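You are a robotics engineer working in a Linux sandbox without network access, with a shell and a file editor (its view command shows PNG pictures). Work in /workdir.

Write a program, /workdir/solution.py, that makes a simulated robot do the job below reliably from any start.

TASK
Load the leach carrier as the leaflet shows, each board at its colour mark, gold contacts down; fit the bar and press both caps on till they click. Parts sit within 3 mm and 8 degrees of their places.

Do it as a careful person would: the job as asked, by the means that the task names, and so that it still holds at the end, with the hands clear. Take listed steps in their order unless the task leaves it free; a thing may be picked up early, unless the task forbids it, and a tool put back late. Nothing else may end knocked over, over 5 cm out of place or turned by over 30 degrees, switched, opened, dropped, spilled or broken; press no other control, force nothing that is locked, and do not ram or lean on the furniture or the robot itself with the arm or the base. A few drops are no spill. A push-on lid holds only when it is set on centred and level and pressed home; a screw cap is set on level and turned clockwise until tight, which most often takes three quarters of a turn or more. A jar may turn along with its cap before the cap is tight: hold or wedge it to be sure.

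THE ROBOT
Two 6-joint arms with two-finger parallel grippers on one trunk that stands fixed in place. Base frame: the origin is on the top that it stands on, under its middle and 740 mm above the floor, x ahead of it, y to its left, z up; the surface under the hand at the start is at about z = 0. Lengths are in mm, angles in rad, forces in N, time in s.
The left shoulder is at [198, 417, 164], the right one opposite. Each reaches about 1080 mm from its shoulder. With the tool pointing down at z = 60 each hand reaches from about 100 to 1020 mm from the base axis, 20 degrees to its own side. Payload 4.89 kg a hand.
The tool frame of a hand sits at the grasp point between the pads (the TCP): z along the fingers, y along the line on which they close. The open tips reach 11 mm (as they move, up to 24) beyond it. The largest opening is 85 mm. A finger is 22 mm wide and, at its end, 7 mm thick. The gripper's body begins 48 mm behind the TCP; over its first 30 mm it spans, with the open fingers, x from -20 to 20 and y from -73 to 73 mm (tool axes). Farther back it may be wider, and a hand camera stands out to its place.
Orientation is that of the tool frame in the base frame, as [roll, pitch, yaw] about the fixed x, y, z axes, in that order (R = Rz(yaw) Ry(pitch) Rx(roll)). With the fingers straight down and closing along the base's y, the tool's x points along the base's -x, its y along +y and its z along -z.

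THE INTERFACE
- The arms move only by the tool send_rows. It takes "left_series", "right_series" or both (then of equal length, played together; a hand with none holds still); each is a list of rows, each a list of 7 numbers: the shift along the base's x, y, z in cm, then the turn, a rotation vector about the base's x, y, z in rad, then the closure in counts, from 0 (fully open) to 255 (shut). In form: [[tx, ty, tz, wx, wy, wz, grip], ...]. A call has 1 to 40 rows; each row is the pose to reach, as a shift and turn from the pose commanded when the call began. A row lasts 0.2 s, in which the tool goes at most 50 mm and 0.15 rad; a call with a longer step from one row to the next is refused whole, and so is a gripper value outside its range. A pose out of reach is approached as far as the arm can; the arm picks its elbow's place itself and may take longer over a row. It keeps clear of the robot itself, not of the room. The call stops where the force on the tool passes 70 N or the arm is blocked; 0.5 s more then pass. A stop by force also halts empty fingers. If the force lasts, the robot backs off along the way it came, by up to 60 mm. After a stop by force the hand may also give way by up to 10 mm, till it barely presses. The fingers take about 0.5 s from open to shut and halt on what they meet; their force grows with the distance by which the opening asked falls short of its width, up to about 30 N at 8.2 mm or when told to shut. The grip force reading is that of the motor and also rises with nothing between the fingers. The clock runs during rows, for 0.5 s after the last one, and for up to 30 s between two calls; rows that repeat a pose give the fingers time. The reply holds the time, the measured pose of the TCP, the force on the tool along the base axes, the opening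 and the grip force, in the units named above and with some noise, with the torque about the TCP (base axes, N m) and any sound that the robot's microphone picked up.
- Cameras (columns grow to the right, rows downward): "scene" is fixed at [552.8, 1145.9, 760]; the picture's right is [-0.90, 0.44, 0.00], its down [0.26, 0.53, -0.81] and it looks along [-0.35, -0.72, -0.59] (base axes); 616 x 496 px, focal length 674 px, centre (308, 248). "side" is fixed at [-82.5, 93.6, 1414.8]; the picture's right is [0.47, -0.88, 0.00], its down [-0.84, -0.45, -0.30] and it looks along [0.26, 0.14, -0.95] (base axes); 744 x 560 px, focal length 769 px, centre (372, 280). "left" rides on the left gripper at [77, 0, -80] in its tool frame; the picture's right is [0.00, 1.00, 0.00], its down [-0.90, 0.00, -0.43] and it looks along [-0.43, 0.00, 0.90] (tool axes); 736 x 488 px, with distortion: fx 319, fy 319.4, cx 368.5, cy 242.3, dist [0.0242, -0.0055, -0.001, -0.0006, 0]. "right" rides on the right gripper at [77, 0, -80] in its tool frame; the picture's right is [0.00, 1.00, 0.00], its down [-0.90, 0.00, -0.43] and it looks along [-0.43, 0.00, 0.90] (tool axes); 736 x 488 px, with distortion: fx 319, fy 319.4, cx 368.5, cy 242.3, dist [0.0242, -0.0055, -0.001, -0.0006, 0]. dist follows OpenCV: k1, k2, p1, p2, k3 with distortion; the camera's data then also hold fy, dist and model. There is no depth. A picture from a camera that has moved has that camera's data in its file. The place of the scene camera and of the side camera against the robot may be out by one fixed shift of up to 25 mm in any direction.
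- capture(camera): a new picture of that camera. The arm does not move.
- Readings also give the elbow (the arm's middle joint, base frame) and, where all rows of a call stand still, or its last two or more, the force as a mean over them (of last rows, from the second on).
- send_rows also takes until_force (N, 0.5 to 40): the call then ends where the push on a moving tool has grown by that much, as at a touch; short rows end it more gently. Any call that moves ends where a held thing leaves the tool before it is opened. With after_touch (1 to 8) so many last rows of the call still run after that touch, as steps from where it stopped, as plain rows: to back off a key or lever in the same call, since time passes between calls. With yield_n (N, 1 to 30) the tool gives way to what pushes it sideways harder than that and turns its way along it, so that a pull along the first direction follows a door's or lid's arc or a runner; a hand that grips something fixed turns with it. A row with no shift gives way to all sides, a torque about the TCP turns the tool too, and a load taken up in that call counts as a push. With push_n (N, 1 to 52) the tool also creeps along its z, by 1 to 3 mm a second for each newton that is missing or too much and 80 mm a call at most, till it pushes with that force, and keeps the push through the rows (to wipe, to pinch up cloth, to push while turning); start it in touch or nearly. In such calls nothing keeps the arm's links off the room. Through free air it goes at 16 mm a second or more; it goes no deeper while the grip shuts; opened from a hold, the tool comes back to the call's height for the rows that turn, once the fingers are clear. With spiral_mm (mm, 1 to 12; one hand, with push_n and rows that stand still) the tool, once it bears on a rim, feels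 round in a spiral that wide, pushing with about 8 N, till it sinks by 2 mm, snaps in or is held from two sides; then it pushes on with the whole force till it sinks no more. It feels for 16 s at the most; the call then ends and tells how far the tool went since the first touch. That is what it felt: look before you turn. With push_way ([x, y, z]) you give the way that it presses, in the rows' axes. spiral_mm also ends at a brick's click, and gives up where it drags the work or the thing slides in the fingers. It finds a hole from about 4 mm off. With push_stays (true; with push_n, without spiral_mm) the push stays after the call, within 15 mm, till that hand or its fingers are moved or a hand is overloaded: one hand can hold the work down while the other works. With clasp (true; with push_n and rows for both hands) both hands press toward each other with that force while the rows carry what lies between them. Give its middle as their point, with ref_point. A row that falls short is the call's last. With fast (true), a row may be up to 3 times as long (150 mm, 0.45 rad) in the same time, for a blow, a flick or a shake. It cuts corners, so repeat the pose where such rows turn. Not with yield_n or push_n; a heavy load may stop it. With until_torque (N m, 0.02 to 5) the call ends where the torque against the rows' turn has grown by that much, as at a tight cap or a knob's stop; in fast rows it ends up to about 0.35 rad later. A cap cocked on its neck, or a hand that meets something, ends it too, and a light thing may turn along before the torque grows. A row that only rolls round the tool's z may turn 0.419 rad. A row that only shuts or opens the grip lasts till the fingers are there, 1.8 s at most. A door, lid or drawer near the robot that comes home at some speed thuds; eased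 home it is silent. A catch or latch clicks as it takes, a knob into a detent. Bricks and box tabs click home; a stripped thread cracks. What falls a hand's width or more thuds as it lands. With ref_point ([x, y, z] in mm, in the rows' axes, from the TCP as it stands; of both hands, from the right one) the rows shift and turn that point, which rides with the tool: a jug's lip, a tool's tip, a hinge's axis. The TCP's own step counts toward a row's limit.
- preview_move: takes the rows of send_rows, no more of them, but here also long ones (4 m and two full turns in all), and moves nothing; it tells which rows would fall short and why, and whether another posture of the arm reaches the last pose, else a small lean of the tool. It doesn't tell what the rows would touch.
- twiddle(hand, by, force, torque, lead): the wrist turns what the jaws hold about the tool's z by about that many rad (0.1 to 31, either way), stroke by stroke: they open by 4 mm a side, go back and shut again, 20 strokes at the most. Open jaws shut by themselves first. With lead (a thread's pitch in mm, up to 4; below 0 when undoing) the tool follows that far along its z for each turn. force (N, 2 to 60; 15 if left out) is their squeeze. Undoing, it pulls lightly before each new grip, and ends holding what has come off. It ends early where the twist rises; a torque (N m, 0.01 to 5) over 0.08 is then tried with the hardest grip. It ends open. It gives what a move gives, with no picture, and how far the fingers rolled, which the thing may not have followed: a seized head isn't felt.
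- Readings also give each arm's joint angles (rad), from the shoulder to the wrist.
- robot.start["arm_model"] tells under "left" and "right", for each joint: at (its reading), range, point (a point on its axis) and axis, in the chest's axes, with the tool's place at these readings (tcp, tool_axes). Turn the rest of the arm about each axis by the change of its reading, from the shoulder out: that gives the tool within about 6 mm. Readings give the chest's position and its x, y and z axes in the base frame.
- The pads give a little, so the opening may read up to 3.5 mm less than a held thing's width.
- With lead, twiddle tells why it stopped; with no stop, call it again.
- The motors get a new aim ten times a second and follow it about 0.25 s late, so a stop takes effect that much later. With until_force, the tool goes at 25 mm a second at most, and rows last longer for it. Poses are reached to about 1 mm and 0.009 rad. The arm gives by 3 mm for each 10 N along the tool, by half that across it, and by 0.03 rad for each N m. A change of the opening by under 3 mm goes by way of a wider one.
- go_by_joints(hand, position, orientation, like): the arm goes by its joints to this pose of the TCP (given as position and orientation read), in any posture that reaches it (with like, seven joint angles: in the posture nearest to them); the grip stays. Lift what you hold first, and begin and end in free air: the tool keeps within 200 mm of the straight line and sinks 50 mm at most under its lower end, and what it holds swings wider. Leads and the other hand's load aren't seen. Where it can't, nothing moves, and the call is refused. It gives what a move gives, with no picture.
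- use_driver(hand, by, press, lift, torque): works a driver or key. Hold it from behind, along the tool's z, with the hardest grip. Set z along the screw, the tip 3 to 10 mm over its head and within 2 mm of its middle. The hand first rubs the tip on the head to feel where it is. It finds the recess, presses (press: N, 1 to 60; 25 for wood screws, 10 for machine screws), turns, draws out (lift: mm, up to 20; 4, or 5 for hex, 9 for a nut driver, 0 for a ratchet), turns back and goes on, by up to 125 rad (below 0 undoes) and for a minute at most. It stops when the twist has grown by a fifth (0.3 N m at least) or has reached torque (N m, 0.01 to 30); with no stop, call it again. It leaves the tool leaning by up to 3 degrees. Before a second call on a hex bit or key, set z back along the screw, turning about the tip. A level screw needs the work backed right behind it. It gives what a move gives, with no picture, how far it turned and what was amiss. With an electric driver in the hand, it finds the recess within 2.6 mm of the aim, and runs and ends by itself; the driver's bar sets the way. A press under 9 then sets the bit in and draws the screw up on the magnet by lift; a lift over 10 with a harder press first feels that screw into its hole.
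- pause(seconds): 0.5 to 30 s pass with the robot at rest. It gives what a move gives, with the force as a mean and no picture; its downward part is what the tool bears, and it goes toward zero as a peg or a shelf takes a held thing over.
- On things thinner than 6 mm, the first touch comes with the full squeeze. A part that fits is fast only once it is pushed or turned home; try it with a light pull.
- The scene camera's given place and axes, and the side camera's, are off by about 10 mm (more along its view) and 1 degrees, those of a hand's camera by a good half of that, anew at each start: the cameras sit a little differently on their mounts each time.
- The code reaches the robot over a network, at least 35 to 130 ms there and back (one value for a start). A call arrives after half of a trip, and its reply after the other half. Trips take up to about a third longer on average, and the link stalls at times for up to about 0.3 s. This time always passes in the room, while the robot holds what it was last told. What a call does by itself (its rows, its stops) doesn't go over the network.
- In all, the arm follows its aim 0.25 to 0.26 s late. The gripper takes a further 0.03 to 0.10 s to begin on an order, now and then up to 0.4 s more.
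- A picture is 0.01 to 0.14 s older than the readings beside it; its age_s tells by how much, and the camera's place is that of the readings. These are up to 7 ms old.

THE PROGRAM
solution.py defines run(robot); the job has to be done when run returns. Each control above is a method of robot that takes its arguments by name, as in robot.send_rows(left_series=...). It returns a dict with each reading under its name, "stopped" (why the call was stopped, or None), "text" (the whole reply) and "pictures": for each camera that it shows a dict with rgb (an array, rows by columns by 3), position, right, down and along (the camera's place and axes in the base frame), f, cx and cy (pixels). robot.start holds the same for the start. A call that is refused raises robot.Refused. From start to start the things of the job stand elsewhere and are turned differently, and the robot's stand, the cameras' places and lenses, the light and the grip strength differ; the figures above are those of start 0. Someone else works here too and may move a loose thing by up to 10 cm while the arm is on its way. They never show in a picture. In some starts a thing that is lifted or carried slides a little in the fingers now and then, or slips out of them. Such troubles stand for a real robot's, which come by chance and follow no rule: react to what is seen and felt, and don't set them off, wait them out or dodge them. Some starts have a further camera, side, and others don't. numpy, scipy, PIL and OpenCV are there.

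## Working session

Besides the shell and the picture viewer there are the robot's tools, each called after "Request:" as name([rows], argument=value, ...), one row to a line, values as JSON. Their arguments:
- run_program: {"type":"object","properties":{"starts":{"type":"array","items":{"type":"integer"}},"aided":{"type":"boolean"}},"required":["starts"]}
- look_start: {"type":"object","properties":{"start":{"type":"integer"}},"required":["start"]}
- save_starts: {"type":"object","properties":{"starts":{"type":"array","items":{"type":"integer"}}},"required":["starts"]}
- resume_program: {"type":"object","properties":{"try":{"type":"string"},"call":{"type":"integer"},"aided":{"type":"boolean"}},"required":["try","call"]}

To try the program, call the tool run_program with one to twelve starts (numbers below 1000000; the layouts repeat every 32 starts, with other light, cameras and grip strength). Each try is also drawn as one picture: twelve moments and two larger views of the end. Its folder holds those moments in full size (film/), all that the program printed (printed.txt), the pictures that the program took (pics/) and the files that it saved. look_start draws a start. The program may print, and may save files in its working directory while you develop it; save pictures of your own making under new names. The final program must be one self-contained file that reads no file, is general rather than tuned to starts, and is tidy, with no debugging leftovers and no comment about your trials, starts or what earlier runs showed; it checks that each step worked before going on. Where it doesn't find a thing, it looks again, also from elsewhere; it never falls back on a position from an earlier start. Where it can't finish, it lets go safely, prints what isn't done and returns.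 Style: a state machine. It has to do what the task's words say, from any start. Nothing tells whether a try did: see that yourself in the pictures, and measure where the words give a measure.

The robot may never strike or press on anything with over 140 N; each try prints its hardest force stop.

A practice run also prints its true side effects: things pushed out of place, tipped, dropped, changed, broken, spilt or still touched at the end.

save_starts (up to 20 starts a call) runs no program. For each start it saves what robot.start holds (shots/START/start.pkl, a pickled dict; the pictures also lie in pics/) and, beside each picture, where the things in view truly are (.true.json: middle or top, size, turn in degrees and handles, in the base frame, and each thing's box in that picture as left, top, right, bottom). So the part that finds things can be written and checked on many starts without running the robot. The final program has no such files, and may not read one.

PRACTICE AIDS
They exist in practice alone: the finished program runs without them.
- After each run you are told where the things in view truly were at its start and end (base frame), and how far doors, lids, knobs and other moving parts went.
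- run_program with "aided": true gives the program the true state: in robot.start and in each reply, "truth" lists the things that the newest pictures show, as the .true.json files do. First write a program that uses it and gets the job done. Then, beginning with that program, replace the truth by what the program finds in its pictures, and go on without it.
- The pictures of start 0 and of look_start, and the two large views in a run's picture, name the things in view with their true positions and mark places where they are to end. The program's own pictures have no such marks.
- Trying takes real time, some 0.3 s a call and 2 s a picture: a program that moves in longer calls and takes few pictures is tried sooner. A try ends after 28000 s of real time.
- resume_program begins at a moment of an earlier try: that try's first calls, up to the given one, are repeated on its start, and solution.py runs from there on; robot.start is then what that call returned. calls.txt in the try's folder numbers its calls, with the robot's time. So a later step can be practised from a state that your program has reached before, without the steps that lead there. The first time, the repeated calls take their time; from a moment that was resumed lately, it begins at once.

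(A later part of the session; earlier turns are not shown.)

```bash
cd /workdir; cat src/p3_parts.py
```

```text
# ---------------------------------------------------------------------------------------------
# Boards and racks

def chroma(rgb):
    return np.ptp(rgb, axis=-1)


def tints(rgb):
    """How strongly each value has each board colour; zero on the carrier, the racks and the bench."""
    red, green, blue = np.moveaxis(rgb, -1, 0)
    excess = {"yellow": np.minimum(red, 1.6 * green - 0.3 * red) - 2 * blue, "green": green - 1.2 * np.maximum(red, blue),
              "blue": blue - 1.25 * np.maximum(red, green), "red": red - 1.9 * np.maximum(green, blue)}
    return {colour: np.maximum(value, 0.0) for colour, value in excess.items()}


def trace_top_edge(view, frame, length, reach):
    """Finds a board's top edge near the frame: a tinted line, lighter than the face below it and
    lighter or more tinted than what lies behind it.

    Gives the share of the line that is plain to see (None if it is hidden) and the y at which it seems
    to pass either end.
    """
    places, ys = np.linspace(-0.9, 0.9, 24), np.arange(-reach - 5, reach + 5, 0.2)
    points = apply(frame, lattice(places * length / 2, ys, [0.0])).reshape(len(places), len(ys), 3)
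    rgb, seen = view.sample(points), view.shows(points)
    level = np.where(seen, rgb.max(2), np.nan)
    side = 1 if apply(inverse(frame), view.eye)[1] < 0 else -1
    rise, fall = (np.nan_to_num(level - np.roll(level, s * 7, 1)) for s in (side, -side))
    plain = (rise > 6 + 0.12 * level) & (chroma(rgb) > 3 + 0.1 * level)
    plain &= (fall > 0.25 * level) | (chroma(rgb) - np.roll(chroma(rgb), -side * 8, 1) > 9)
    merit = np.where(plain, np.sqrt(np.maximum(rise + 0.5 * np.maximum(fall, 0), 0)), 0)
    middles, slopes = np.meshgrid(np.arange(-reach, reach + 0.1, 0.2), np.arange(-0.6 * reach, 0.6 * reach + 0.1, 0.2))
    lines = middles.reshape(-1, 1) + slopes.reshape(-1, 1) * places
    rows, columns = np.arange(len(places)), np.clip(np.round((lines - ys[0]) / 0.2).astype(int), 0, len(ys) - 1)
    best = np.argmax(merit[rows, columns].sum(1) - 0.5 * np.abs(slopes.ravel()))
    visible = seen[rows, columns[best]]
    share = plain[rows, columns[best]][visible].mean() if visible.sum() >= 6 else None
    return share, middles.flat[best] + slopes.flat[best] * np.array([-1.0, 1.0])


def shows_board(view, berth, reach=3.0):
    """Whether a board's top edge runs along the berth; None if the view can't tell."""
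    share, _ = trace_top_edge(view, berth.frame, berth.length, reach)
    return None if share is None else share > 0.6


def standing_board(view, board):
    """The exact frame of a standing board, from its top edge and the end under the camera; or None."""
    share, ends = trace_top_edge(view, board.frame, board.length, 5.0)
    trace_log("top edge", share, np.round(ends, 1))  #DBG
    if share is None or share < 0.45:
        return None
    frame = board.frame @ pose(y=ends.mean(), yaw=(ends[1] - ends[0]) / board.length)
    side = np.sign(apply(inverse(frame), view.eye)[0])
    xs = np.arange(-18.0, 14.0, 0.25)
    points = apply(frame, lattice(side * (board.length / 2 + xs), [-0.4, 0.0, 0.4], [0.0])).reshape(len(xs), 3, 3)
    rgb = view.sample(points)
    level = np.convolve((chroma(rgb) * rgb.max(2)).max(1), np.ones(5) / 5, "same")
    end = xs[np.argmax((level < 0.3 * np.median(level[:20])) & (xs > xs[20]))]
    trace_log("top end", end)  #DBG
    return frame @ pose(x=side * end) if view.shows(points, 2.0).all() and abs(end) < 12 else frame


def rack_matches(view, rack):
    """Whether boards stand in the slots where they should, and in none beside them."""
    for x in Tray(rack.frame, rack.slots + 2).slot_xs:
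        expected = [berth for berth in rack.berths if berth.filled and berth.x == x]
        shares = [trace_top_edge(view, b.frame, b.length, 3.0)[0] for b in expected or [Berth(rack, x, 0.0, "green")]]
        shares = [share for share in shares if share is not None]
        if shares and (max(shares) < 0.25 if expected else max(shares) > 0.8):
            trace_log("mismatch", x, shares)  #DBG
            return False
    return True


def spot_racks(view, carrier):
    """Rough middles of the dark, colourful boxes on the bench."""
    top = TopView(view, TRAY_TOP + 8, step=3.0)
    top.valid &= ~carrier.covers(top.points, 5.0)
    colourful = (sum(tints(top.rgb).values()) > 4) & top.valid
    allowed = cv2.blur(colourful.astype(np.float32), (30, 30)) > 0.03
    middles = []
    for _ in range(3):
        score, frame = top.best_box(top.darkness(), (2.7 * RACK_PITCH, TRAY_HALF_WIDTH), allowed)
        trace_log("rack?", round(score, 2), np.round(frame[:2, 3]))  #DBG
        if score > 0.6:
            middles.append(frame[:3, 3])
        allowed &= ~Tray(frame, 6).covers(top.points, 45.0)
    return middles


def spot_boards(view, rack, point, radius, others=()):
    """The frame within radius of the point at which the rack's boards match the light lines best."""
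    half = 105
    top = TopView(view, BOARD_TOP, around(point, radius + half), 1.0)
    for tray in others:
        top.valid &= ~tray.covers(top.points)
    level = top.rgb.max(2)
    thin = cv2.morphologyEx(level, cv2.MORPH_TOPHAT, np.ones((4, 4), np.uint8))
    lines = (np.clip((thin - 6) / 25, 0, 1) * (chroma(top.rgb) > 3 + 0.08 * level) * top.valid).astype(np.float32)

    def attempt(yaw):
        pattern = np.zeros((2 * half, 2 * half), np.uint8)
        for berth in (b for b in rack.berths if b.filled):
            ends = apply(pose(half, half, 0, yaw), [(berth.x, berth.y + s * berth.length / 2, 0) for s in (-1, 1)])
            cv2.line(pattern, *(tuple(int(round(16 * v)) for v in end[1::-1]) for end in ends), 255, 1, cv2.LINE_AA, 4)
        pattern = (pattern / max(pattern.sum(), 1)).astype(np.float32)
        pattern = 4 * cv2.GaussianBlur(pattern, (0, 0), 1.0) - 4 * cv2.GaussianBlur(pattern, (0, 0), 6.0)
        _, score, _, (column, row) = cv2.minMaxLoc(cv2.matchTemplate(lines, pattern, cv2.TM_CCORR))
        return score, yaw, pose(*top.points[row + half, column + half, :2], 0.0, yaw)

    rough = max((attempt(heading(rack.frame) + turn) for turn in np.radians(np.arange(-90, 90, 2.0))), key=lambda r: r[0])
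    score, _, frame = max((attempt(rough[1] + turn) for turn in np.radians([-1, -0.5, 0, 0.5, 1])), key=lambda r: r[0])
    trace_log("lines", round(score, 2), np.round(frame[:2, 3], 1), round(np.degrees(heading(frame)), 1))  #DBG
    return frame if score > 0.25 else None


def full_rack(frame, slots):
    rack = Tray(frame, slots)
    rack.berths = [Berth(rack, x, 0.0, "green", filled=True) for x in rack.slot_xs]
    return rack


def identify_rack(view, middle):
    """The rack near this point, seen from above, with as many slots as it shows boards; or None."""
    frame = spot_boards(view, full_rack(np.eye(4), 5), middle, 40)
    if frame is None:
        return None
    longer = full_rack(frame, 9)
    xs = [berth.x for berth in longer.berths if shows_board(view, berth)]
    trace_log("rack slots", xs, [round(trace_top_edge(view, b.frame, 133, 3)[0] or -1, 2) for b in longer.berths])  #DBG
    if len(xs) < 3:
        return None
    return full_rack(frame @ pose(x=(xs[0] + xs[-1]) / 2), round((xs[-1] - xs[0]) / RACK_PITCH) + 1)


def read_face(view, frame, length):
    """A standing board's colour and whether black chips break it up on the side in view; or None."""
    xs, zs = np.arange(-length / 2 + 3, length / 2 - 3), np.arange(-16.0, -4.0)
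    points = apply(frame, lattice(xs, [0.0], zs)).reshape(len(xs), len(zs), 3)
    points = points[view.shows(points).all(1)]
    if len(points) < 0.4 * len(xs):
        return None
    rgb = view.sample(points)
    values = tints(rgb)
    colour = max(values, key=lambda c: values[c].mean())
    along = (chroma(rgb) / (rgb.max(2) + 8))[:, 2:9].mean(1)
    evenness = np.percentile(along, 25) / max(np.percentile(along, 90), 1e-3)
    trace_log("face", {c[0]: round(float(v.mean()), 1) for c, v in values.items()}, round(evenness, 2))  #DBG
    if values[colour].mean() < 0.6 * sum(v.mean() for v in values.values()) + 0.3:
        return None
    return colour, evenness < 0.62


def read_rack(view, rack):
    """The berths of a full rack that is seen from one end, or None if some board is not plain to see."""
    eye = apply(inverse(rack.frame), view.eye)
    berths = []
    for slot in rack.berths:
        face = read_face(view, slot.frame, slot.length)
        if face is None:
            return None
        colour, chips_in_view = face
        for berth in berths_of(rack, slot.x, colour):
            berth.chips, berth.filled = (1 if (eye[0] > slot.x) == chips_in_view else -1), True
            berths.append(berth)
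    return berths


def held_board_shift(view, frame, length):
    """How far a held board is from the frame along its length, read at the end under the camera
    against a plain ground; or None."""
    eye = apply(inverse(frame), view.eye)
    side = np.sign(eye[0])
    z = -BOARD_HEIGHT if abs(eye[0]) > length / 2 else 0.0
    xs, ys = length / 2 + np.arange(-24.0, 24.0, 0.1), np.arange(-5.0, 5.1, 0.2)
    points = apply(frame, lattice(side * xs, ys, [z])).reshape(len(xs), len(ys), 3)
    seen = view.shows(points, 3.0).all(1)
    if seen.sum() < 100:
        return None
    xs, rgb = xs[seen], view.sample(points[seen]) + 12
    changes = [rgb[:, 18:-18] / flank - 1 for flank in (rgb[:, :-36], rgb[:, 36:])]
    left, right = (np.dstack([2 * np.diff(change, axis=2), change[..., 2]]) for change in changes)
    ridge = np.linalg.norm(np.where(left * right > 0, np.minimum(np.abs(left), np.abs(right)), 0), axis=2)
    profile = np.convolve(ridge.max(1), np.ones(5) / 5, "same")
    ends = [k for k in range(25, len(xs) - 40) if profile[k] > 0.16 and profile[k + 1:k + 40].max() <= 0.16
            and np.median(profile[k - 25:k]) > 0.2]
    if not ends:
        return None
    half = 0.5 * np.median(profile[ends[0] - 20:ends[0] - 5])
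    last = ends[0] - 20 + np.flatnonzero(profile[ends[0] - 20:ends[0] + 8] > half)[-1]
    trace_log("profile", " ".join("%2d" % (100 * p) for p in profile[max(last - 48, 0):last + 40:4]))  #DBG
    return side * (xs[last] - length / 2)


# ---------------------------------------------------------------------------------------------
# A board that has fallen

class Silhouette:
    """How much each place of a view looks like a stray board, redrawn on one level: above 0 for its
    colour and below 0 for others. floor holds the height at which each ray meets something known."""
    LEVEL = 20.0

    def __init__(self, view, colour, trays, area):
        top = TopView(view, self.LEVEL, area, 1.0)
        self.eye, self.origin, self.size = view.eye, top.points[0, 0, :2], np.array(top.valid.shape)
        self.floor, alike = np.zeros(top.valid.shape, np.float32), np.zeros(top.valid.shape, np.uint8)
        berths = [berth for tray in trays for berth in tray.berths if berth.filled]
        for tray in trays:
            self._paint(self.floor, tray.frame, (tray.half_length, TRAY_HALF_WIDTH), (0.0, TRAY_TOP), TRAY_TOP)
            if tray.is_carrier:
                side = np.sign(apply(inverse(tray.frame), view.eye)[1])
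                self._paint(alike, tray.frame @ pose(y=side * TRAY_HALF_WIDTH), (112.0, 1.0), (0.0, TRAY_TOP - 1), 1)
        for z, berth in itertools.product(np.arange(-21.0, 0.0, 3.0), berths):
            self._paint(self.floor, berth.frame, (berth.length / 2, 1.5), (z, z + 3), BOARD_TOP + z + 1.5)
        for berth in (berth for berth in berths if berth.colour == colour):
            self._paint(alike, berth.frame, (berth.length / 2 + 1, 4.0), (-21.0, 0.0), 1)
        own = colour_masks(top.rgb, 0.27)[colour]
        self.own = cv2.morphologyEx((own & top.valid & (alike == 0)).astype(np.uint8), cv2.MORPH_OPEN, np.ones((2, 2)))
        filled = cv2.morphologyEx(self.own, cv2.MORPH_CLOSE, cv2.getStructuringElement(cv2.MORPH_ELLIPSE, (15, 15)))
        if colour == "yellow":
            filled = cv2.erode(filled, np.ones((3, 3)))     # a divider's thickness widens its outline
        doubt = np.where(top.against_bench(top.rgb.min(2)) > 0.1, -0.2, -0.5)
        # The glossy faces of the other boards mirror a stray's colour.
        trust = np.where(self.floor > TRAY_TOP, 0.1, 1.0)
        self.weights = cv2.GaussianBlur(np.where(filled, trust, np.where(top.valid & (alike == 0), doubt, 0.0)), (0, 0), 1.0)

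    def _paint(self, layer, frame, half_size, zs, value):
        corners = apply(frame, lattice(*([-half, half] for half in half_size), zs))
        cv2.fillConvexPoly(layer, cv2.convexHull(self.cells(corners).copy()), value)

    def cells(self, points):
        """The columns and rows in which these points appear."""
        spread = (self.eye[2] - self.LEVEL) / (self.eye[2] - points[..., 2:])
        places = self.eye[:2] + (points[..., :2] - self.eye[:2]) * spread - self.origin
        return np.clip(np.round(places), 0, self.size - 1).astype(np.int32)[..., ::-1]

    def match(self, points, normals):
        """For each set of points that covers a board: its weight in the view, and the size it appears in."""
        cells, rays = self.cells(points), self.eye - points.mean(1)
        open_to_view = points[..., 2] > self.floor[cells[..., 1], cells[..., 0]]
        sizes = np.abs(np.sum(normals * rays, 1)) * (self.eye[2] - self.LEVEL) ** 2 / rays[:, 2] ** 3
        return sizes * (self.weights[cells[..., 1], cells[..., 0]] * open_to_view).mean(1), sizes * open_to_view.mean(1)


def find_stray(views, colour, trays, point, radius):
    """The frame of a board that stands, leans or lies within radius of the point, taking its higher
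    long edge for its top; or None. Random poses are weeded out and varied until one fits all views."""
    length, random = BOARD_LENGTH[colour], np.random.default_rng(0)
    height = BOARD_HEIGHT - (0.0 if colour == "yellow" else CONTACTS_HEIGHT)
    silhouettes = [Silhouette(view, colour, trays, around(point, radius + 90)) for view in views]

    def judge(poses, density):
        axes = Rotation.from_euler("xyz", poses[:, 3:]).as_matrix()
        xs, zs = ((np.arange(n) + 0.5) / n - 0.5 for n in (round(density * length / height), density))
        points = poses[:, None, :3] + lattice(length * xs, [0.0], height * zs) @ axes.transpose(0, 2, 1)
        clearance = points[..., 2] - ground_level(points, trays)
        weight, size = np.sum([s.match(points, axes[:, :, 1]) for s in silhouettes], 0)
        floating = np.clip(clearance.min(1) - 2 - 5 * np.abs(axes[:, 2, 2]), 0, 8)
        return weight - 0.02 * floating - 0.4 * np.abs(poses[:, 4]), size

    seeds = []
    for silhouette in silhouettes:
        places, eye = np.argwhere(silhouette.own) + silhouette.origin, silhouette.eye
        places = places[np.linalg.norm(places - point[:2], axis=1) < radius]
        if len(places) > 100:
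            places, zs = random.choice(places, 8000), random.uniform(1.0, 42.0, (8000, 1))
            places = eye[:2] + (places - eye[:2]) * (eye[2] - zs) / (eye[2] - Silhouette.LEVEL)
            seeds.append(np.c_[places, zs, random.uniform(-1, 1, (8000, 3)) * (np.pi / 2, 0.0, np.pi / 2)])
    if not seeds:
        return None
    poses = np.concatenate(seeds)
    for spread, density, kept in zip(np.geomspace(1.0, 0.04, 24), [3] * 8 + [6] * 10 + [12] * 6, np.geomspace(200, 20, 24)):
        poses = poses[np.argsort(-judge(poses, density)[0])[:int(kept)]]
        changes = random.normal(size=(8 * len(poses), 6)) * (4.0, 4.0, 4.0, 0.25, 0.04, 0.07)
        poses = np.r_[poses, np.repeat(poses, 8, 0) + spread * changes]
    weight, size = judge(poses, 12)
    best = np.argmax(weight)
    x, y, z, roll, pitch, yaw = poses[best]
    trace_log("stray", np.round(poses[best, :3], 1), np.round(np.degrees(poses[best, 3:]), 1), round(weight[best], 2), round(size[best], 2))  #DBG
    if weight[best] < max(0.25 * size[best], 0.15):
        return None
    roll = wrap(2 * roll) / 2
    return pose(x, y, z, yaw, pitch, roll) @ pose(z=(height if abs(roll) < 1.2 else BOARD_HEIGHT) / 2)


def contacts_side(view, frame, length):
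    """The side, along the frame's y, on which a board that lies in its xy plane has its gold contacts."""
    gold = []
    for side in (-1, 1):
        points = apply(frame, lattice(np.arange(6 - length / 2, length / 2 - 6, 0.5),
                                      side * (BOARD_HEIGHT / 2 - np.linspace(1.0, CONTACTS_HEIGHT - 1.0, 5)), [0.0]))
        rgb = view.sample(points[view.shows(points)])
        gold.append(np.median((rgb[:, :2].min(1) - rgb[:, 2]) / (chroma(rgb) + 25)))
    trace_log("gold", np.round(gold, 2))  #DBG
    return 1 if gold[1] > gold[0] else -1


# ---------------------------------------------------------------------------------------------
# The bar and the caps

def spot_bar(view, trays):
    """A rough frame for the bar on the bench, from its two dark holes in even grey; or None."""
    top = TopView(view, BAR_THICKNESS, step=1.5)
    for tray in trays:
        top.valid &= ~tray.covers(top.points)
    level = cv2.GaussianBlur(np.log(top.rgb.max(2) + 10), (0, 0), 1.0)
    offsets = np.round(circle(12)[:, :2] * 10.5 / top.step).astype(int)
    depth = np.min([np.roll(level, offset, (0, 1)) for offset in offsets], 0) - level
    holes = np.argwhere(top.valid & (depth > 0.12) & (depth == cv2.dilate(depth, np.ones((7, 7)))))
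    holes = sorted(map(tuple, holes), key=lambda hole: -depth[hole])[:60]
    best, frame = 0.1, None
    for a, b in itertools.combinations(holes, 2):
        span = top.points[a] - top.points[b]
        if abs(np.linalg.norm(span) - 2 * POST_X) < 7:
            guess = pose(*(top.points[a] + top.points[b])[:2] / 2, 0.0, np.arctan2(span[1], span[0]))
            plate = apply(guess, lattice(np.r_[-116:-84:4, 88:117:4], [-9.0, 0.0, 9.0], [BAR_THICKNESS]))
            rgb = view.sample(plate[view.shows(plate)]) + 10 if view.shows(plate).any() else np.eye(3) + 1
            score = min(depth[a], depth[b]) - np.log(rgb.max(1)).std() - 2 * max(np.mean(chroma(rgb) / rgb.max(1)) - 0.15, 0)
            if score > best:
                trace_log("holes", np.round(guess[:2, 3]), round(np.degrees(heading(guess))), round(depth[a], 2), round(depth[b], 2), round(score, 2))  #DBG
                best, frame = score, guess
    return frame


def fit_bar(view, guess):
    """The bar's exact frame near the guess, from the rims of its holes; or None."""
    centres = []
    for x in (-POST_X, POST_X):
        points = apply(guess, lattice(x + np.arange(-16.0, 16.1, 0.5), np.arange(-16.0, 16.1, 0.5), [BAR_THICKNESS]))
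        level = np.log(view.sample(points, view.grey).clip(0) + 10).reshape(65, 65)
        disc = cv2.circle(np.ones((29, 29), np.float32), (14, 14), round(2 * BAR_HOLE_RADIUS), 0.0, -1)
        _, match, _, (column, row) = cv2.minMaxLoc(cv2.matchTemplate(level, disc, cv2.TM_CCOEFF_NORMED))
        centres.append(points[(row + 14) * 65 + column + 14])
        trace_log("hole match", round(match, 2), np.round(centres[-1], 1))  #DBG
        if match < 0.6 or not view.shows(centres[-1]):
            return None
    span = centres[1] - centres[0]
    frame = pose(*np.mean(centres, 0)[:2], guess[2, 3], np.arctan2(span[1], span[0]))
    rims = Edges.join([(BAR_HOLE_RADIUS * circle(32) + (x, 0, BAR_THICKNESS), circle(32), "slot") for x in (-POST_X, POST_X)])
    for reach in (2.0, 1.2):
        trace = Trace(view, frame, rims, reach)
        frame = fit_flat(trace, frame, 0.4)
    trace_log("bar", np.round(frame[:2, 3], 2), round(np.degrees(heading(frame)), 2), round(np.linalg.norm(span), 1), trace.support(frame, "slot"), round(np.median(trace.errors(frame)), 2))  #DBG
    return frame if abs(np.linalg.norm(span) - 2 * POST_X) < 4 and trace.support(frame, "slot")[1] > 0.5 else None


def spot_caps(view, trays):
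    """Rough places of the round orange things of a cap's size that stand on the bare bench."""
    top = TopView(view, 0.7 * CAP_HEIGHT, CAP_AREA, 1.5)
    orange = colour_masks(top.rgb)["orange"] & top.valid
    _, _, stats, middles = cv2.connectedComponentsWithStats(orange.astype(np.uint8))
    bare, bright, places = top.bareness(), orange & (top.against_bench(top.rgb[..., 0]) > 0.15), []
    for (_, _, width, height, area), (column, row) in zip(stats[1:], middles[1:]):
        place = top.points[0, 0] * (1, 1, 0) + (top.step * row, top.step * column, 0.0)
        size = area * top.step ** 2 / (np.pi * CAP_RADIUS ** 2)
        free = not any(tray.covers(place) or tray.hides(view.eye, place + (0, 0, 0.7 * CAP_HEIGHT)) for tray in trays)
        if free and 0.45 < size < 2.2 and max(width, height) * top.step < 45:
            ring = top.near(place, 34) & ~top.near(place, 22) & top.valid
            trace_log("cap?", np.round(place), round(size, 2), round(bare[ring].mean(), 2), round(bright[top.near(place, 10)].mean(), 2))  #DBG
            if bare[ring].mean() > 0.4 and bright[top.near(place, 10)].mean() > 0.3:
                places.append((abs(size - 1.2) - 2 * bare[ring].mean(), place))
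    return [place for _, place in sorted(places, key=lambda entry: entry[0])]


def fit_cap(view, guess):
    """The middle of the foot of an upright cap near the guess, from its outline; or None."""
    def outline(place):
        rims = np.concatenate([place + CAP_RADIUS * circle(48) + (0, 0, z) for z in (0.0, CAP_HEIGHT)])
        moments = cv2.moments(cv2.convexHull(view.project(rims).astype(np.float32)))
        return np.array([moments["m10"], moments["m01"]]) / moments["m00"], moments["m00"]

    orange = cv2.morphologyEx(colour_masks(view.rgb)["orange"].astype(np.uint8), cv2.MORPH_CLOSE, np.ones((3, 3)))
    _, _, stats, middles = cv2.connectedComponentsWithStats(orange)
    middle, area = outline(guess)
    blobs = [k for k in range(1, len(stats)) if stats[k, cv2.CC_STAT_AREA] > 0.5 * area]
    if not blobs:
        return None
    blob = min(blobs, key=lambda k: np.linalg.norm(middles[k] - middle))
    shift = least_squares(lambda s: outline(guess + (*s, 0.0))[0] - middles[blob], np.ones(2), diff_step=0.2).x
    place = guess + (*shift, 0.0)
    size = stats[blob, cv2.CC_STAT_AREA] / outline(place)[1]
    trace_log("cap", np.round(place, 2), round(size, 2))  #DBG
    return place if np.linalg.norm(shift) < 15 and 0.8 < size < 1.2 else None
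```

```bash
cd /workdir; cat dev_tail.py e6.py m1.py lg.py build.py show.py
```

```text
# ---- dev only ----
import time as _time, pickle as _pickle, traceback as _tb, sys as _sys
np.set_printoptions(precision=3, suppress=True, linewidth=200, legacy='1.25')
_log = open('log.txt', 'w')
_D = dict(clock=0.0, truth={}, n=0, meta=[], t0=_time.time())
def trace_log(*a): print('%7.1f' % _D['clock'], *a, file=_log, flush=True)
class _Proxy:
    def __init__(s, r):
        s._r = r; s.start = dict(r.start); s.Refused = r.Refused; s.start['pictures'] = {'left': None, 'right': None, **r.start['pictures']}
    def __getattr__(s, name):
        f = getattr(s._r, name)
        def call(**kw):
            _D['n'] += 1
            if _D['n'] > _D.get('cap', 1600): raise SystemError('call cap')
            try: r = f(**kw)
            except s.Refused as e:
                trace_log('#%d' % _D['n'], name, 'REFUSED', str(e)[:200]); raise
            _D['clock'] = r.get('clock', _D['clock'])
            if name == 'capture':
                pic = r['pictures'][kw['camera']]
                fr = _sys._getframe(1); names = []; hand = fr.f_locals.get('self')
                while fr and len(names) < 4: names.append(fr.f_code.co_name); fr = fr.f_back
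                k = len(_D['meta'])
                _D['meta'].append(dict(k=k, call=_D['n'], by=names, hand=kw['camera'], gap=getattr(hand, 'gap', 85), mount=getattr(hand, 'mount', None), gains=getattr(hand, 'gains', 1.0), truth=r.get('truth'), pic={a: b for a, b in pic.items() if a != 'rgb'}))
                _pickle.dump(_D['meta'], open('meta.pkl', 'wb'))
                _D['truth'] = r.get('truth')
                trace_log('#%d' % _D['n'], 'PIC', k, kw['camera'], names[1:3])
            elif name == 'preview_move':
                if 'fall short' in r['text']: trace_log('#%d' % _D['n'], 'preview', r['text'][:170])
            else:
                h = 'left' if 'left_series' in kw else 'right'
                extra = [l for l in r['text'].split('\n') if not l.startswith(('left', 'right', 'chest', 'clock', 'stopped in'))]
                trace_log('#%d' % _D['n'], ' mv', h[0], len(kw.get(h + '_series', [])), r[h + '_position'], 'F', r[h + '_force'], r[h + '_ft_torque'], 'gap', r[h + '_finger_gap'], r[h + '_finger_force'], {k: v for k, v in kw.items() if 'series' not in k} or '', (r['stopped'] or '')[:110], extra or '')
                hd = _sys._getframe(1).f_locals.get('self')
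                if r.get('truth') and getattr(hd, 'holding', False):
                    ro, pi_, ya = r[h + '_orientation']; T = inverse(pose(*r[h + '_position'], ya, pi_, ro))
                    q = min(r['truth'], key=lambda q: np.linalg.norm(apply(T, q['centre']) * (0.3, 2, 1) - (0, 0, 25)))
                    trace_log('INHAND', q['name'][:5], apply(T, q['centre']).round().astype(int), q['tilt'], 'z', q['foot_top_z'][0])
            return r
        return call
def _mk(name): return globals()[name].__new__(globals()[name])
class _P(_pickle.Pickler):
    def persistent_id(s, o):
        if isinstance(o, _Proxy): return ('robot',)
        if isinstance(o, type) and globals().get(o.__name__) is o and o.__module__ == __name__: return ('cls', o.__name__)
        if isinstance(o, State): return ('state', o.name)
        if isinstance(o, dict) and 'rgb' in o: return ('pic',)
        return None
class _U(_pickle.Unpickler):
    def persistent_load(s, k):
        return {'robot': lambda: _D['robot'], 'cls': lambda: globals()[k[1]], 'state': lambda: State[k[1]], 'pic': lambda: None}[k[0]]()
def checkpoint(job, state):
    trace_log('==', state.name, 'after call', _D['n'])
    _D.setdefault('ck', {})
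    import io
    f = io.BytesIO(); _P(f).dump((job, state)); _D['ck'][_D['n']] = f.getvalue()
    _pickle.dump(_D['ck'], open('ck.pkl', 'wb'))
def restore(robot, path, call):
    import io
    _D['robot'] = robot; _D['n'] = call
    job, state = _U(io.BytesIO(_pickle.load(open(path, 'rb'))[call])).load()
    for h in job.hands:
        h.lens = dict(f=319.0, fy=319.4, cx=368.5, cy=242.3, dist=[0.0242, -0.0055, -0.001, -0.0006, 0], rgb=np.zeros((488, 736, 3)))
        h._note(robot.start)
    return job, state
def resume(robot, job, state): return job, state
_run = run
def run(robot):
    try: _run(_Proxy(robot))
    except Exception:
        print(_tb.format_exc()[-900:]); trace_log(_tb.format_exc())
    print('calls', _D['n'], 'pics', len(_D['meta']), 'real %.0f' % (_time.time() - _D['t0']))
# emulated drops (dev only): MODES cycles through kinds of drop for the first pick of each board
_rise=Hand.rise; _ck=checkpoint; _E=dict(k=0,state=None)
def tr(name=None):
    for q in _D['truth'] or []:
        if (q['tilt']>7 or (q['centre'][2] not in (23,24,29) and 'bar' not in q['name'])): trace_log('   T',q['name'][:6],q['centre'],q['yaw'],q['tilt'],q['foot_top_z'])
def checkpoint(job,state):
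    _E['job'],_E['state']=job,state
    if state.name.endswith('STRAY') and state is not State.FIND_STRAY: tr()
    _ck(job,state)
def rise(self,height=SAFE_HEIGHT):
    job=_E.get('job')
    if self.holding and not _E.get('busy') and _E['state'] is State.PICK_BOARD and job.visits[State.INSERT_BOARD]==0 and job.visits[State.FIND_STRAY]==0:
        _E['busy']=True
        rng=_E.setdefault('rng',np.random.default_rng(int(abs(job.carrier.centre[0]))+SEED))
        mode=MODES[_E['k']%len(MODES)]; _E['k']+=1
        src=job.transfer.source; T=self.tool; trace_log('EMULATE',mode,src.colour)
        if mode=='lean':
            nb=[b for b in src.tray.berths if b.filled and abs(abs(b.x-src.x)-22)<1 and abs(b.y-src.y)<40]
            s=np.sign(nb[rng.integers(len(nb))].x-src.x) if nb else rng.choice([-1,1])
            F=src.tray.frame@pose(src.x,0,16.5)
            self.move(raised(T,14)); self.move(raised(F@pose(pitch=0.45*s)@inverse(F)@raised(T,8.5),4.0))
        elif mode=='drop': self.move(raised(T,rng.uniform(25,70))@pose(0,rng.uniform(-4,4),0,0,0,rng.uniform(-.1,.1)))
        elif mode=='bench':
            _rise(self); self.try_travel(tool_pose(*(job.carrier.centre[:2]+(rng.uniform(120,190),rng.uniform(-160,160))),115,rng.uniform(-1,1)))
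        elif mode=='carrier':
            _rise(self); self.travel(raised(job.transfer.target.frame@job.transfer.grasp,rng.uniform(40,65))@pose(0,rng.uniform(-10,10),0,rng.uniform(-.1,.1)))
        elif mode=='way':
            _rise(self); st=self.route(raised(job.transfer.target.frame@job.transfer.grasp,68)); P=self._path(st[:-1] or st,42,.13,True)
            n=int(rng.uniform(.15,.9)*len(P))+1
            self._send(P[:n][:38]); 
        _E['busy']=False
        if mode:
            self.set_gap(14); self.set_gap(0); raise Dropped(self.tool)
    _rise(self,height)
Hand.rise=rise
def resume(robot,job,state):
    return job,state
MODES=['drop','carrier','bench','lean','carrier','bench','way','lean','drop','carrier','way',None]; SEED=0
_D['cap']=450
import sys,re,glob
r=sys.argv[1].split(':'); d=glob.glob(f"runs/{int(r[0]):03d}_start{r[1]}")[0]
L=open(d+'/log.txt').read().splitlines()
if len(sys.argv)>3:
    for l in L:
        try: t=float(l.split()[0])
        except: continue
        if float(sys.argv[2])<=t<=float(sys.argv[3]):
            l=re.sub(r'\s+',' ',l).replace('stopped in row','STOP').replace('the force on the tool changed by as much as was as','force')
            print(l[:170])
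else:
    t0=float(sys.argv[2]) if len(sys.argv)>2 else 0; out=''; last=None
    for l in L:
        w=l.split()
        try: t=float(w[0])
        except: continue
        if t<t0: continue
        l=re.sub(r'\s+',' ',' '.join(w[1:]))
        if w[1]=='==':
            if w[2] in('CHOOSE_BOARD','SURVEY','CALIBRATE','READ_RACKS'): continue
            out+=f"\n{t:.0f} #{w[-1]} {w[2]}"
        elif w[1] in('T','stray','DRAG','TROUBLE','HEIGHT','EMULATE','HANDOVER','gold','LOWERED','CAP','end','TURN','lying'): out+=' | '+l[:95]
        elif w[2:3]==['PIC']: out+=' p'+w[3]
    print(out)
import glob,sys,re
s=''.join(open(f).read() for f in sorted(glob.glob('/workdir/src/p*.py')))
if 'final' in sys.argv:
    s=''.join(l for l in s.splitlines(True) if not l.rstrip().endswith('#DBG'))
    assert 'trace_log' not in s and 'checkpoint' not in s
else:
    s+=open('/workdir/dev_tail.py').read()
    for a in sys.argv[1:]: s+='\n'+open(a).read()
compile(s,'solution.py','exec')
open('/workdir/solution.py','w').write(s); print(len(s.splitlines()),'lines')
exec(open('off.py').read())
M=load(sys.argv[1]); ks=[int(a) for a in sys.argv[2].split(',')]; sc=float(sys.argv[3]) if len(sys.argv)>3 else .55
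ims=[cv2.putText(cv2.resize(cv2.imread(M[k]['file']),None,fx=sc,fy=sc,interpolation=cv2.INTER_AREA),str(k),(5,20),0,.7,(0,255,0),2) for k in ks]
cv2.imwrite('v/a.png',grid(ims,min(len(ks),int(1300/736/sc) or 1)))
```

```bash
cd /workdir; python3 lg.py 27:11; echo ------; python3 lg.py 27:2 | head -50
```

```text
 p0 p1 p2 p3 p4 p5 p6 p7 p8 p9 p10 p11 p12 p13
101 #56 PICK_BOARD p14 | EMULATE drop yellow | TROUBLE PICK_BOARD Dropped('a part slipped out of the fingers')
116 #65 FIND_STRAY p15 p16 p17 | stray [325.3 320.3 23.8] [118.4 -0.1 1.8] 1.85 2.21 | T yellow [325.0, 319.0, 24.0] 2.0 52 [14.0, 34.0]
132 #76 RIGHT_STRAY p18 | HEIGHT True 0.0
170 #96 FIND_STRAY p19 p20 p21 | stray [325.9 308.3 25.8] [5.1 0. 1.7] 0.73 0.91
183 #108 PICK_BOARD p22
201 #115 INSERT_BOARD p23 | end shift -1.0999999999996817 p24
214 #125 CHECK_BOARD | HEIGHT True -0.21
222 #131 PICK_BOARD p25 | EMULATE carrier yellow | TROUBLE PICK_BOARD Dropped('a part slipped out of the fingers')
239 #143 FIND_STRAY p26 p27 p28 | stray [268. 136.3 32.4] [ 0.5 0.1 -70.9] 0.83 1.06 | T yellow [267.0, 135.0, 32.0] -71.0 0 [17.0, 47.0]
253 #153 PINCH_STRAY p29
271 #162 INSERT_BOARD p30 | end shift -0.5999999999996675 p31
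280 #171 CHECK_BOARD | HEIGHT True -0.2
288 #177 PICK_BOARD p32 | EMULATE bench green | TROUBLE PICK_BOARD Dropped('a part slipped out of the fingers')
307 #189 FIND_STRAY p33 p34 p35 | stray [379.8 -14.7 18.6] [-0.2 -0. 33. ] 0.54 0.83 | T green [379.0, -17.0, 15.0] 33.0 0 [0.0, 30.0]
325 #199 PINCH_STRAY p36
341 #208 INSERT_BOARD p37 | end shift -0.3999999999996646 p38
356 #219 CHECK_BOARD | HEIGHT True -0.2
364 #225 PICK_BOARD p39 | EMULATE lean green | TROUBLE PICK_BOARD Dropped('a part slipped out of the fingers')
381 #236 FIND_STRAY p40 p41 p42 | stray [332.5 254.1 2.3] [88.1 -0.1 3.2] 2.1 2.59 | T green [331.0, 256.0, 1.0] 3.0 90 [0.0, 2.0]
397 #247 DRAG_STRAY | DRAG [-45. -2. 0.]
418 #253 FIND_STRAY p43 p44 p45 | stray [298.4 253. 2.1] [95.3 0.1 2.9] 2.05 2.56 | T green [297.0, 254.0, 1.0] 3.0 90 [0.0, 2.0]
432 #263 DRAG_STRAY | DRAG [-15. -1. 0.]
452 #269 FIND_STRAY p46 p47 p48 | stray [284.8 252. 1.8] [93.9 0.1 3. ] 1.91 2.56 | T green [284.0, 253.0, 1.0] 3.0 90 [0.0, 2.0]
466 #279 LIFT_STRAY p49 | gold [ 0.48 -0.15]
493 #291 HAND_OVER | HANDOVER right [290. 120. 135.] [-0. -0. 8.] 0.3 p50
516 #304 INSERT_BOARD p51 | end shift 0.3999999999996646 p52
538 #319 CHECK_BOARD | HEIGHT True -0.2
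546 #325 PICK_BOARD p53 | EMULATE carrier green | TROUBLE PICK_BOARD Dropped('a part slipped out of the fingers')
564 #336 FIND_STRAY p54 p55 p56 | stray [324. 149.6 28.6] [ 6.4 -0.1 -76.5] 0.44 1.0
597 #352 CHECK_BOARD | HEIGHT True 1.96
601 #354 RESEAT_BOARD | HEIGHT True 3.58 | TROUBLE RESEAT_BOARD Trouble('the fingers met something on their way to a part')
612 #360 FIND_STRAY p57 p58 p59 | stray [323.7 149.6 28.6] [ 4.3 0.1 -76.5] 0.44 0.99
647 #376 CHECK_BOARD | HEIGHT True 2.08
651 #378 RESEAT_BOARD | HEIGHT True 3.48 | TROUBLE RESEAT_BOARD Trouble('the fingers met something on their way to a part')
660 #383 FIND_STRAY p60 p61 p62 | stray [324.3 148.4 28.8] [ 5.1 -0. -76.5] 0.46 0.99
695 #399 CHECK_BOARD | HEIGHT True 1.88
699 #401 RESEAT_BOARD | HEIGHT True 3.67 | TROUBLE RESEAT_BOARD Trouble('the fingers met something on their way to a part')
708 #406 FIND_STRAY p63 p64 p65 | stray [324.5 149.5 30.5] [ 2.7 -0.1 -77.3] 0.43 1.07 | T green [323.0, 148.0, 27.0] -76.0 7 [8.0, 45.0]
734 #419 PINCH_STRAY p66
750 #428 INSERT_BOARD p67 | end shift -3.999999999999716 p68
761 #438 CHECK_BOARD | HEIGHT True 1.85
766 #441 FIND_STRAY p69 p70
------
 p0 p1 p2 p3 p4 p5 p6 p7 p8 p9 p10 p11 p12 p13
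97 #54 PICK_BOARD p14 | EMULATE drop yellow | TROUBLE PICK_BOARD Dropped('a part slipped out of the fingers')
111 #63 FIND_STRAY p15 p16 p17 | stray [321.1 352.3 19.3] [86.7 -0. 3.5] 1.72 2.81 | T yellow [321.0, 351.0, 18.0] 4.0 90 [17.0, 19.0]
125 #73 DRAG_STRAY | DRAG [-35. -2. 0.]
147 #79 FIND_STRAY p18 p19 p20 | stray [296.3 350.7 17.8] [91.9 0.2 3.9] 1.72 2.87 | T yellow [295.0, 350.0, 18.0] 4.0 90 [17.0, 19.0]
164 #89 DRAG_STRAY | DRAG [-15. -1. 0.]
188 #95 FIND_STRAY p21 p22 p23 | stray [285.8 350.3 18.4] [95.4 -0.1 4.3] 1.72 2.83 | T yellow [285.0, 350.0, 18.0] 4.0 90 [17.0, 19.0]
205 #105 LIFT_STRAY | TROUBLE LIFT_STRAY Trouble('no hand reaches a part')
216 #110 FIND_STRAY p24 p25 p26 | stray [287.3 350.9 18.9] [-88.8 -0.1 3.6] 2.03 2.83 | T yellow [285.0, 350.0, 18.0] 4.0 90 [17.0, 19.0]
241 #122 LIFT_STRAY | TROUBLE LIFT_STRAY Trouble('no hand reaches a part')
241 #124 FIND_STRAY p27 p28 p29 | stray [287.1 351.1 18.5] [-88.6 0. 3.6] 2.03 2.82 | T yellow [285.0, 350.0, 18.0] 4.0 90 [17.0, 19.0]
267 #135 LIFT_STRAY | TROUBLE LIFT_STRAY Trouble('no hand reaches a part')
267 #137 FIND_STRAY p30 p31 p32 | stray [286.5 351. 18.3] [90.2 -0.3 3.8] 2.07 2.81 | T yellow [285.0, 350.0, 18.0] 4.0 90 [17.0, 19.0]
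297 #148 LIFT_STRAY | TROUBLE LIFT_STRAY Trouble('no hand reaches a part')
297 #150 FIND_STRAY p33 p34 p35 | stray [287.3 350.8 18.1] [-89.4 -0.5 3.7] 2.07 2.81 | T yellow [285.0, 350.0, 18.0] 4.0 90 [17.0, 19.0]
326 #161 LIFT_STRAY | TROUBLE LIFT_STRAY Trouble('no hand reaches a part')
326 #163 FIND_STRAY p36 p37 p38 | stray [287.2 350.9 18.5] [-90.3 -0.7 3.6] 2.01 2.82 | T yellow [285.0, 350.0, 18.0] 4.0 90 [17.0, 19.0]
351 #174 LIFT_STRAY | TROUBLE LIFT_STRAY Trouble('no hand reaches a part')
351 #176 FIND_STRAY p39 p40 p41 | stray [287.2 351.1 18.3] [-87.8 -0.3 3.4] 2.08 2.82 | T yellow [285.0, 350.0, 18.0] 4.0 90 [17.0, 19.0]
379 #187 LIFT_STRAY | TROUBLE LIFT_STRAY Trouble('no hand reaches a part')
379 #189 FIND_STRAY p42 p43 p44 | stray [287.1 351.1 18.3] [91.4 -0.4 3.4] 2.02 2.82 | T yellow [285.0, 350.0, 18.0] 4.0 90 [17.0, 19.0]
405 #200 LIFT_STRAY | TROUBLE LIFT_STRAY Trouble('no hand reaches a part')
405 #202 FIND_STRAY p45 p46 p47 | stray [287.2 351. 18.2] [-90.7 -0.2 3.8] 2.04 2.8 | T yellow [285.0, 350.0, 18.0] 4.0 90 [17.0, 19.0]
431 #213 LIFT_STRAY | TROUBLE LIFT_STRAY Trouble('no hand reaches a part')
431 #215 FIND_STRAY p48 p49 p50 | stray [287.7 350.7 18.8] [89.6 0. 3.9] 2.06 2.83 | T yellow [285.0, 350.0, 18.0] 4.0 90 [17.0, 19.0]
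457 #226 LIFT_STRAY | TROUBLE LIFT_STRAY Trouble('no hand reaches a part')
457 #228 FIND_STRAY
457 #228 WITHDRAW
```

```bash
cd /workdir; python3 lg.py 27:12
```

```text
 p0 p1 p2 p3 p4 p5 p6 p7 p8 p9 p10 p11 p12 p13
104 #56 PICK_BOARD p14 | EMULATE drop yellow | TROUBLE PICK_BOARD Dropped('a part slipped out of the fingers')
121 #65 FIND_STRAY p15 p16 p17 | stray [247.3 302.4 23.6] [ 62.7 0. -16.6] 2.02 2.43 | T yellow [246.0, 302.0, 24.0] -16.0 52 [14.0, 34.0]
141 #76 RIGHT_STRAY p18 | HEIGHT True -0.22
177 #94 FIND_STRAY p19 p20 p21 | stray [249.4 313.7 28.4] [ -3.2 0. -16.8] 0.68 0.99
195 #106 PICK_BOARD p22
216 #114 INSERT_BOARD p23 | end shift -0.5999999999996675 p24
227 #123 CHECK_BOARD | HEIGHT True -0.12
234 #129 PICK_BOARD p25 | EMULATE carrier yellow | TROUBLE PICK_BOARD Dropped('a part slipped out of the fingers')
253 #141 FIND_STRAY p26 p27 p28 | stray [258. 124. 18.2] [89.8 0.2 91. ] 2.42 2.95 | T yellow [258.0, 122.0, 18.0] -89.0 90 [17.0, 19.0]
266 #151 LIFT_STRAY p29 | gold [0.61 0.63]
288 #160 HAND_OVER | HANDOVER right [370. -60. 135.] [33. -0. 8.] 0.9 p30
309 #173 INSERT_BOARD p31 | end shift 2.5000000000003695 p32
326 #185 CHECK_BOARD | HEIGHT True -0.03
334 #191 PICK_BOARD p33 | EMULATE bench green | TROUBLE PICK_BOARD Dropped('a part slipped out of the fingers')
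356 #203 FIND_STRAY p34 p35 p36 | stray [405. -19.8 17.3] [ -1.3 0. -45.2] 0.65 0.91 | T green [405.0, -20.0, 15.0] 135.0 0 [0.0, 30.0]
369 #213 PINCH_STRAY p37
384 #222 INSERT_BOARD p38 | end shift 0.7999999999996703 p39
399 #234 CHECK_BOARD | HEIGHT True -0.3
406 #240 PICK_BOARD p40 | EMULATE lean green | TROUBLE PICK_BOARD Dropped('a part slipped out of the fingers')
423 #250 FIND_STRAY p41 p42 p43 | stray [253.9 324.1 27.1] [-48.1 0.1 -17.2] 1.83 2.38 | T green [253.0, 323.0, 24.0] -18.0 52 [14.0, 34.0]
441 #261 RIGHT_STRAY p44 | HEIGHT True -0.1
489 #283 FIND_STRAY p45 p46 p47 | stray [250.3 314.5 24.4] [ -3.6 0.1 -17.3] 0.27 0.74
506 #293 PINCH_STRAY p48
521 #302 INSERT_BOARD p49 | end shift 0.2999999999996561 p50
542 #315 CHECK_BOARD | HEIGHT True 3.67
547 #318 RESEAT_BOARD | HEIGHT True 2.17
561 #326 CHECK_BOARD | HEIGHT True -0.27
569 #332 PICK_BOARD p51 | EMULATE carrier green | TROUBLE PICK_BOARD Dropped('a part slipped out of the fingers')
588 #344 FIND_STRAY p52 p53 p54 | stray [110.1 118.4 36.3] [-1. 0.3 94.4] 0.61 1.1 | T green [111.0, 117.0, 32.0] 95.0 0 [17.0, 47.0]
605 #355 PINCH_STRAY p55
620 #365 INSERT_BOARD p56 | end shift 2.3000000000003666 p57
631 #375 CHECK_BOARD | HEIGHT True -0.33
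639 #381 PICK_BOARD p58 | EMULATE bench blue | TROUBLE PICK_BOARD Dropped('a part slipped out of the fingers')
658 #392 FIND_STRAY p59 p60 p61 | stray [373.8 86. 15. ] [-83.4 12.1 34.4] 2.39 2.72 | T blue l [373.0, 86.0, 15.0] -147.0 100 [0.0, 29.0]
672 #402 DRAG_STRAY | DRAG [25. 2. 0.]
691 #408 FIND_STRAY p62 p63 p64 | stray [374.1 85.7 16.4] [-82.7 10.7 33.7] 2.56 2.88 | T blue l [373.0, 86.0, 15.0] -147.0 100 [0.0, 29.0]
704 #418 DRAG_STRAY | DRAG [25. -0. 0.]
721 #424 FIND_STRAY p65 p66 p67 | stray [374.3 85.7 16.4] [97.5 10.2 33.6] 2.55 2.88 | T blue l [373.0, 86.0, 15.0] -147.0 100 [0.0, 29.0]
734 #434 DRAG_STRAY | DRAG [33. 22. -0.]
752 #440 FIND_STRAY p68 p69 p70 | stray [391.3 96.8 15.4] [-88. 3. 32.9] 2.26 2.81 | T blue l [389.0, 97.0, 14.0] -148.0 94 [8.0, 21.0]
766 #450 DRAG_STRAY
```

```bash
cd /workdir; python3 lg.py 27:11 585 606; echo; python3 lg.py 27:11 734 767 | grep -v INHAND
```

```text
 588.6 #347 mv l 22 [307.9, 148.3, 150.7] F [0.2, -0.1, -0.1] [0.02, 0.0, 0.04] gap 85.2 0.0 
 590.4 #348 mv l 6 [303.3, 147.5, 149.5] F [0.0, -0.1, -0.3] [-0.01, -0.04, -0.02] gap 85.2 0.0 
 590.4 #349 PIC 56 left ['views', 'views_around']
 590.4 stray [324. 149.6 28.6] [ 6.4 -0.1 -76.5] 0.44 1.0
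 590.4 PLAN left green [324. 149.] -> -100.0 0.0 cost 0.8 grasp [33. -0. 8.] -0.0
 597.1 #352 mv l 15 [315.7, 181.6, 107.0] F [0.1, -0.7, 0.0] [-0.02, -0.01, 0.0] gap 0.4 33.3 
 597.1 == CHECK_BOARD after call 352
 598.7 #353 mv l 5 [312.3, 181.3, 75.5] F [0.2, -0.4, -0.9] [0.0, 0.02, -0.03] gap 0.4 33.6 
 601.0 #354 mv l 12 [312.8, 180.8, 64.0] F [1.0, 0.1, 0.6] [-0.02, 0.03, -0.02] gap 0.4 34.1 {'until_force': 3.0} STOP 9 (left hand): forceked; the commanded pose now li 
 601.0 HEIGHT True 1.96
 601.0 == RESEAT_BOARD after call 354
 602.7 #355 mv l 5 [318.9, 151.0, 75.4] F [0.2, 0.2, -0.5] [0.03, -0.03, -0.04] gap 0.4 33.8 
 605.1 #356 mv l 12 [319.8, 151.3, 65.6] F [-0.4, 0.8, 0.6] [-0.02, 0.0, -0.01] gap 0.4 33.9 {'until_force': 3.0} STOP 9 (left hand): forceked; the commanded pose now li 
 605.1 HEIGHT True 3.58

 734.5 #418 mv l 6 [303.8, 143.5, 151.0] F [0.6, -0.8, 0.0] [-0.02, 0.0, -0.01] gap 85.5 0.0 
 734.5 #419 PIC 65 left ['views', 'views_around']
 734.5 stray [324.5 149.5 30.5] [ 2.7 -0.1 -77.3] 0.43 1.07
 734.5 T green [323.0, 148.0, 27.0] -76.0 7 [8.0, 45.0]
 734.5 == PINCH_STRAY after call 419
 734.5 PLAN left green [324. 149.] -> -100.0 0.0 cost 0.8 grasp [33. -0. 8.] -0.0
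 742.0 #423 mv l 16 [313.6, 181.5, 110.7] F [-0.1, -0.2, 1.0] [0.03, -0.02, 0.01] gap 29.5 0.1 
 742.0 #424 PIC 66 left ['pinch_stray', 'run']
 742.0 top edge 0.7333333333333333 [2.4 2.8]
 742.0 top end 4.0
 743.6 #425 mv l 4 [311.7, 184.5, 73.3] F [-1.3, 0.1, 0.1] [0.02, 0.0, 0.01] gap 5.3 0.0 
 743.6 settled 1 [0.07 0.04 1.04] [-6.1 -1.1 0.2]
 746.7 #426 mv l 12 [313.2, 184.6, 51.3] F [-0.8, -0.1, -0.2] [0.01, 0.0, -0.03] gap 5.3 0.0 {'until_force': 6.0} 
 748.1 #427 mv l 3 [313.0, 184.6, 51.2] F [0.7, 1.1, 0.5] [-0.02, -0.04, 0.28] gap 2.4 35.9 
 749.7 #428 mv l 5 [313.9, 185.2, 114.3] F [-0.5, 0.3, -0.5] [0.03, -0.05, -0.01] gap 1.9 36.0 
 749.7 == INSERT_BOARD after call 428
 751.3 #430 mv l 4 [334.8, 184.9, 106.7] F [-0.9, 0.8, -0.1] [-0.02, 0.0, 0.03] gap 1.9 36.1 
 751.3 #431 PIC 67 left ['insert_board', 'run']
 751.3 fit [226.3 125.31] -166.1 [('rail', 72, 1.0), ('end', 18, 1.0), ('slot', 142, 1.0)]
 751.3 profile 86 80 75 78 81 85 85 85 86 84 83 79 50 9 3 2 3 3 3 2 1 2
 751.3 end shift -3.999999999999716
 753.2 #433 mv l 4 [315.0, 185.7, 105.4] F [-1.0, 0.3, 0.1] [0.02, -0.01, 0.03] gap 1.9 36.3 
 756.2 #434 mv l 12 [314.3, 185.3, 60.0] F [0.6, -0.6, 0.7] [0.02, 0.03, -0.02] gap 1.9 35.4 {'until_force': 3.0} 
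 757.6 #435 mv l 4 [315.0, 184.7, 53.3] F [0.3, 1.2, -0.8] [0.02, -0.03, 0.01] gap 1.9 35.7 
 759.0 #436 mv l 4 [314.4, 184.7, 54.8] F [2.4, 1.6, -0.3] [0.07, -0.06, 0.01] gap 1.9 35.8 
 759.0 settled 2 [ 0.26 -0.13 0.95] [-3.6 0. 1.4]
 759.0 #437 PIC 68 left ['insert_board', 'run']
 759.0 in place (46, 1.0) 46
 760.6 #438 mv l 3 [313.7, 185.1, 54.5] F [-0.2, 0.2, 0.0] [-0.02, 0.04, -0.02] gap 5.6 0.1 
 760.6 == CHECK_BOARD after call 438
 762.2 #439 mv l 5 [312.8, 180.6, 74.3] F [0.3, -0.4, -1.1] [-0.03, -0.02, -0.01] gap 5.6 0.0 
 763.4 #440 mv l 3 [312.8, 180.6, 74.3] F [0.1, 0.6, -1.8] [0.0, -0.02, -0.02] gap 0.0 33.8 
 765.9 #441 mv l 11 [313.3, 181.0, 63.9] F [0.1, -0.4, 0.3] [0.0, 0.0, 0.0] gap 0.0 33.9 {'until_force': 3.0} STOP 9 (left hand): forceked; the commanded pose now li 
 765.9 HEIGHT True 1.85
 765.9 == FIND_STRAY after call 441
```

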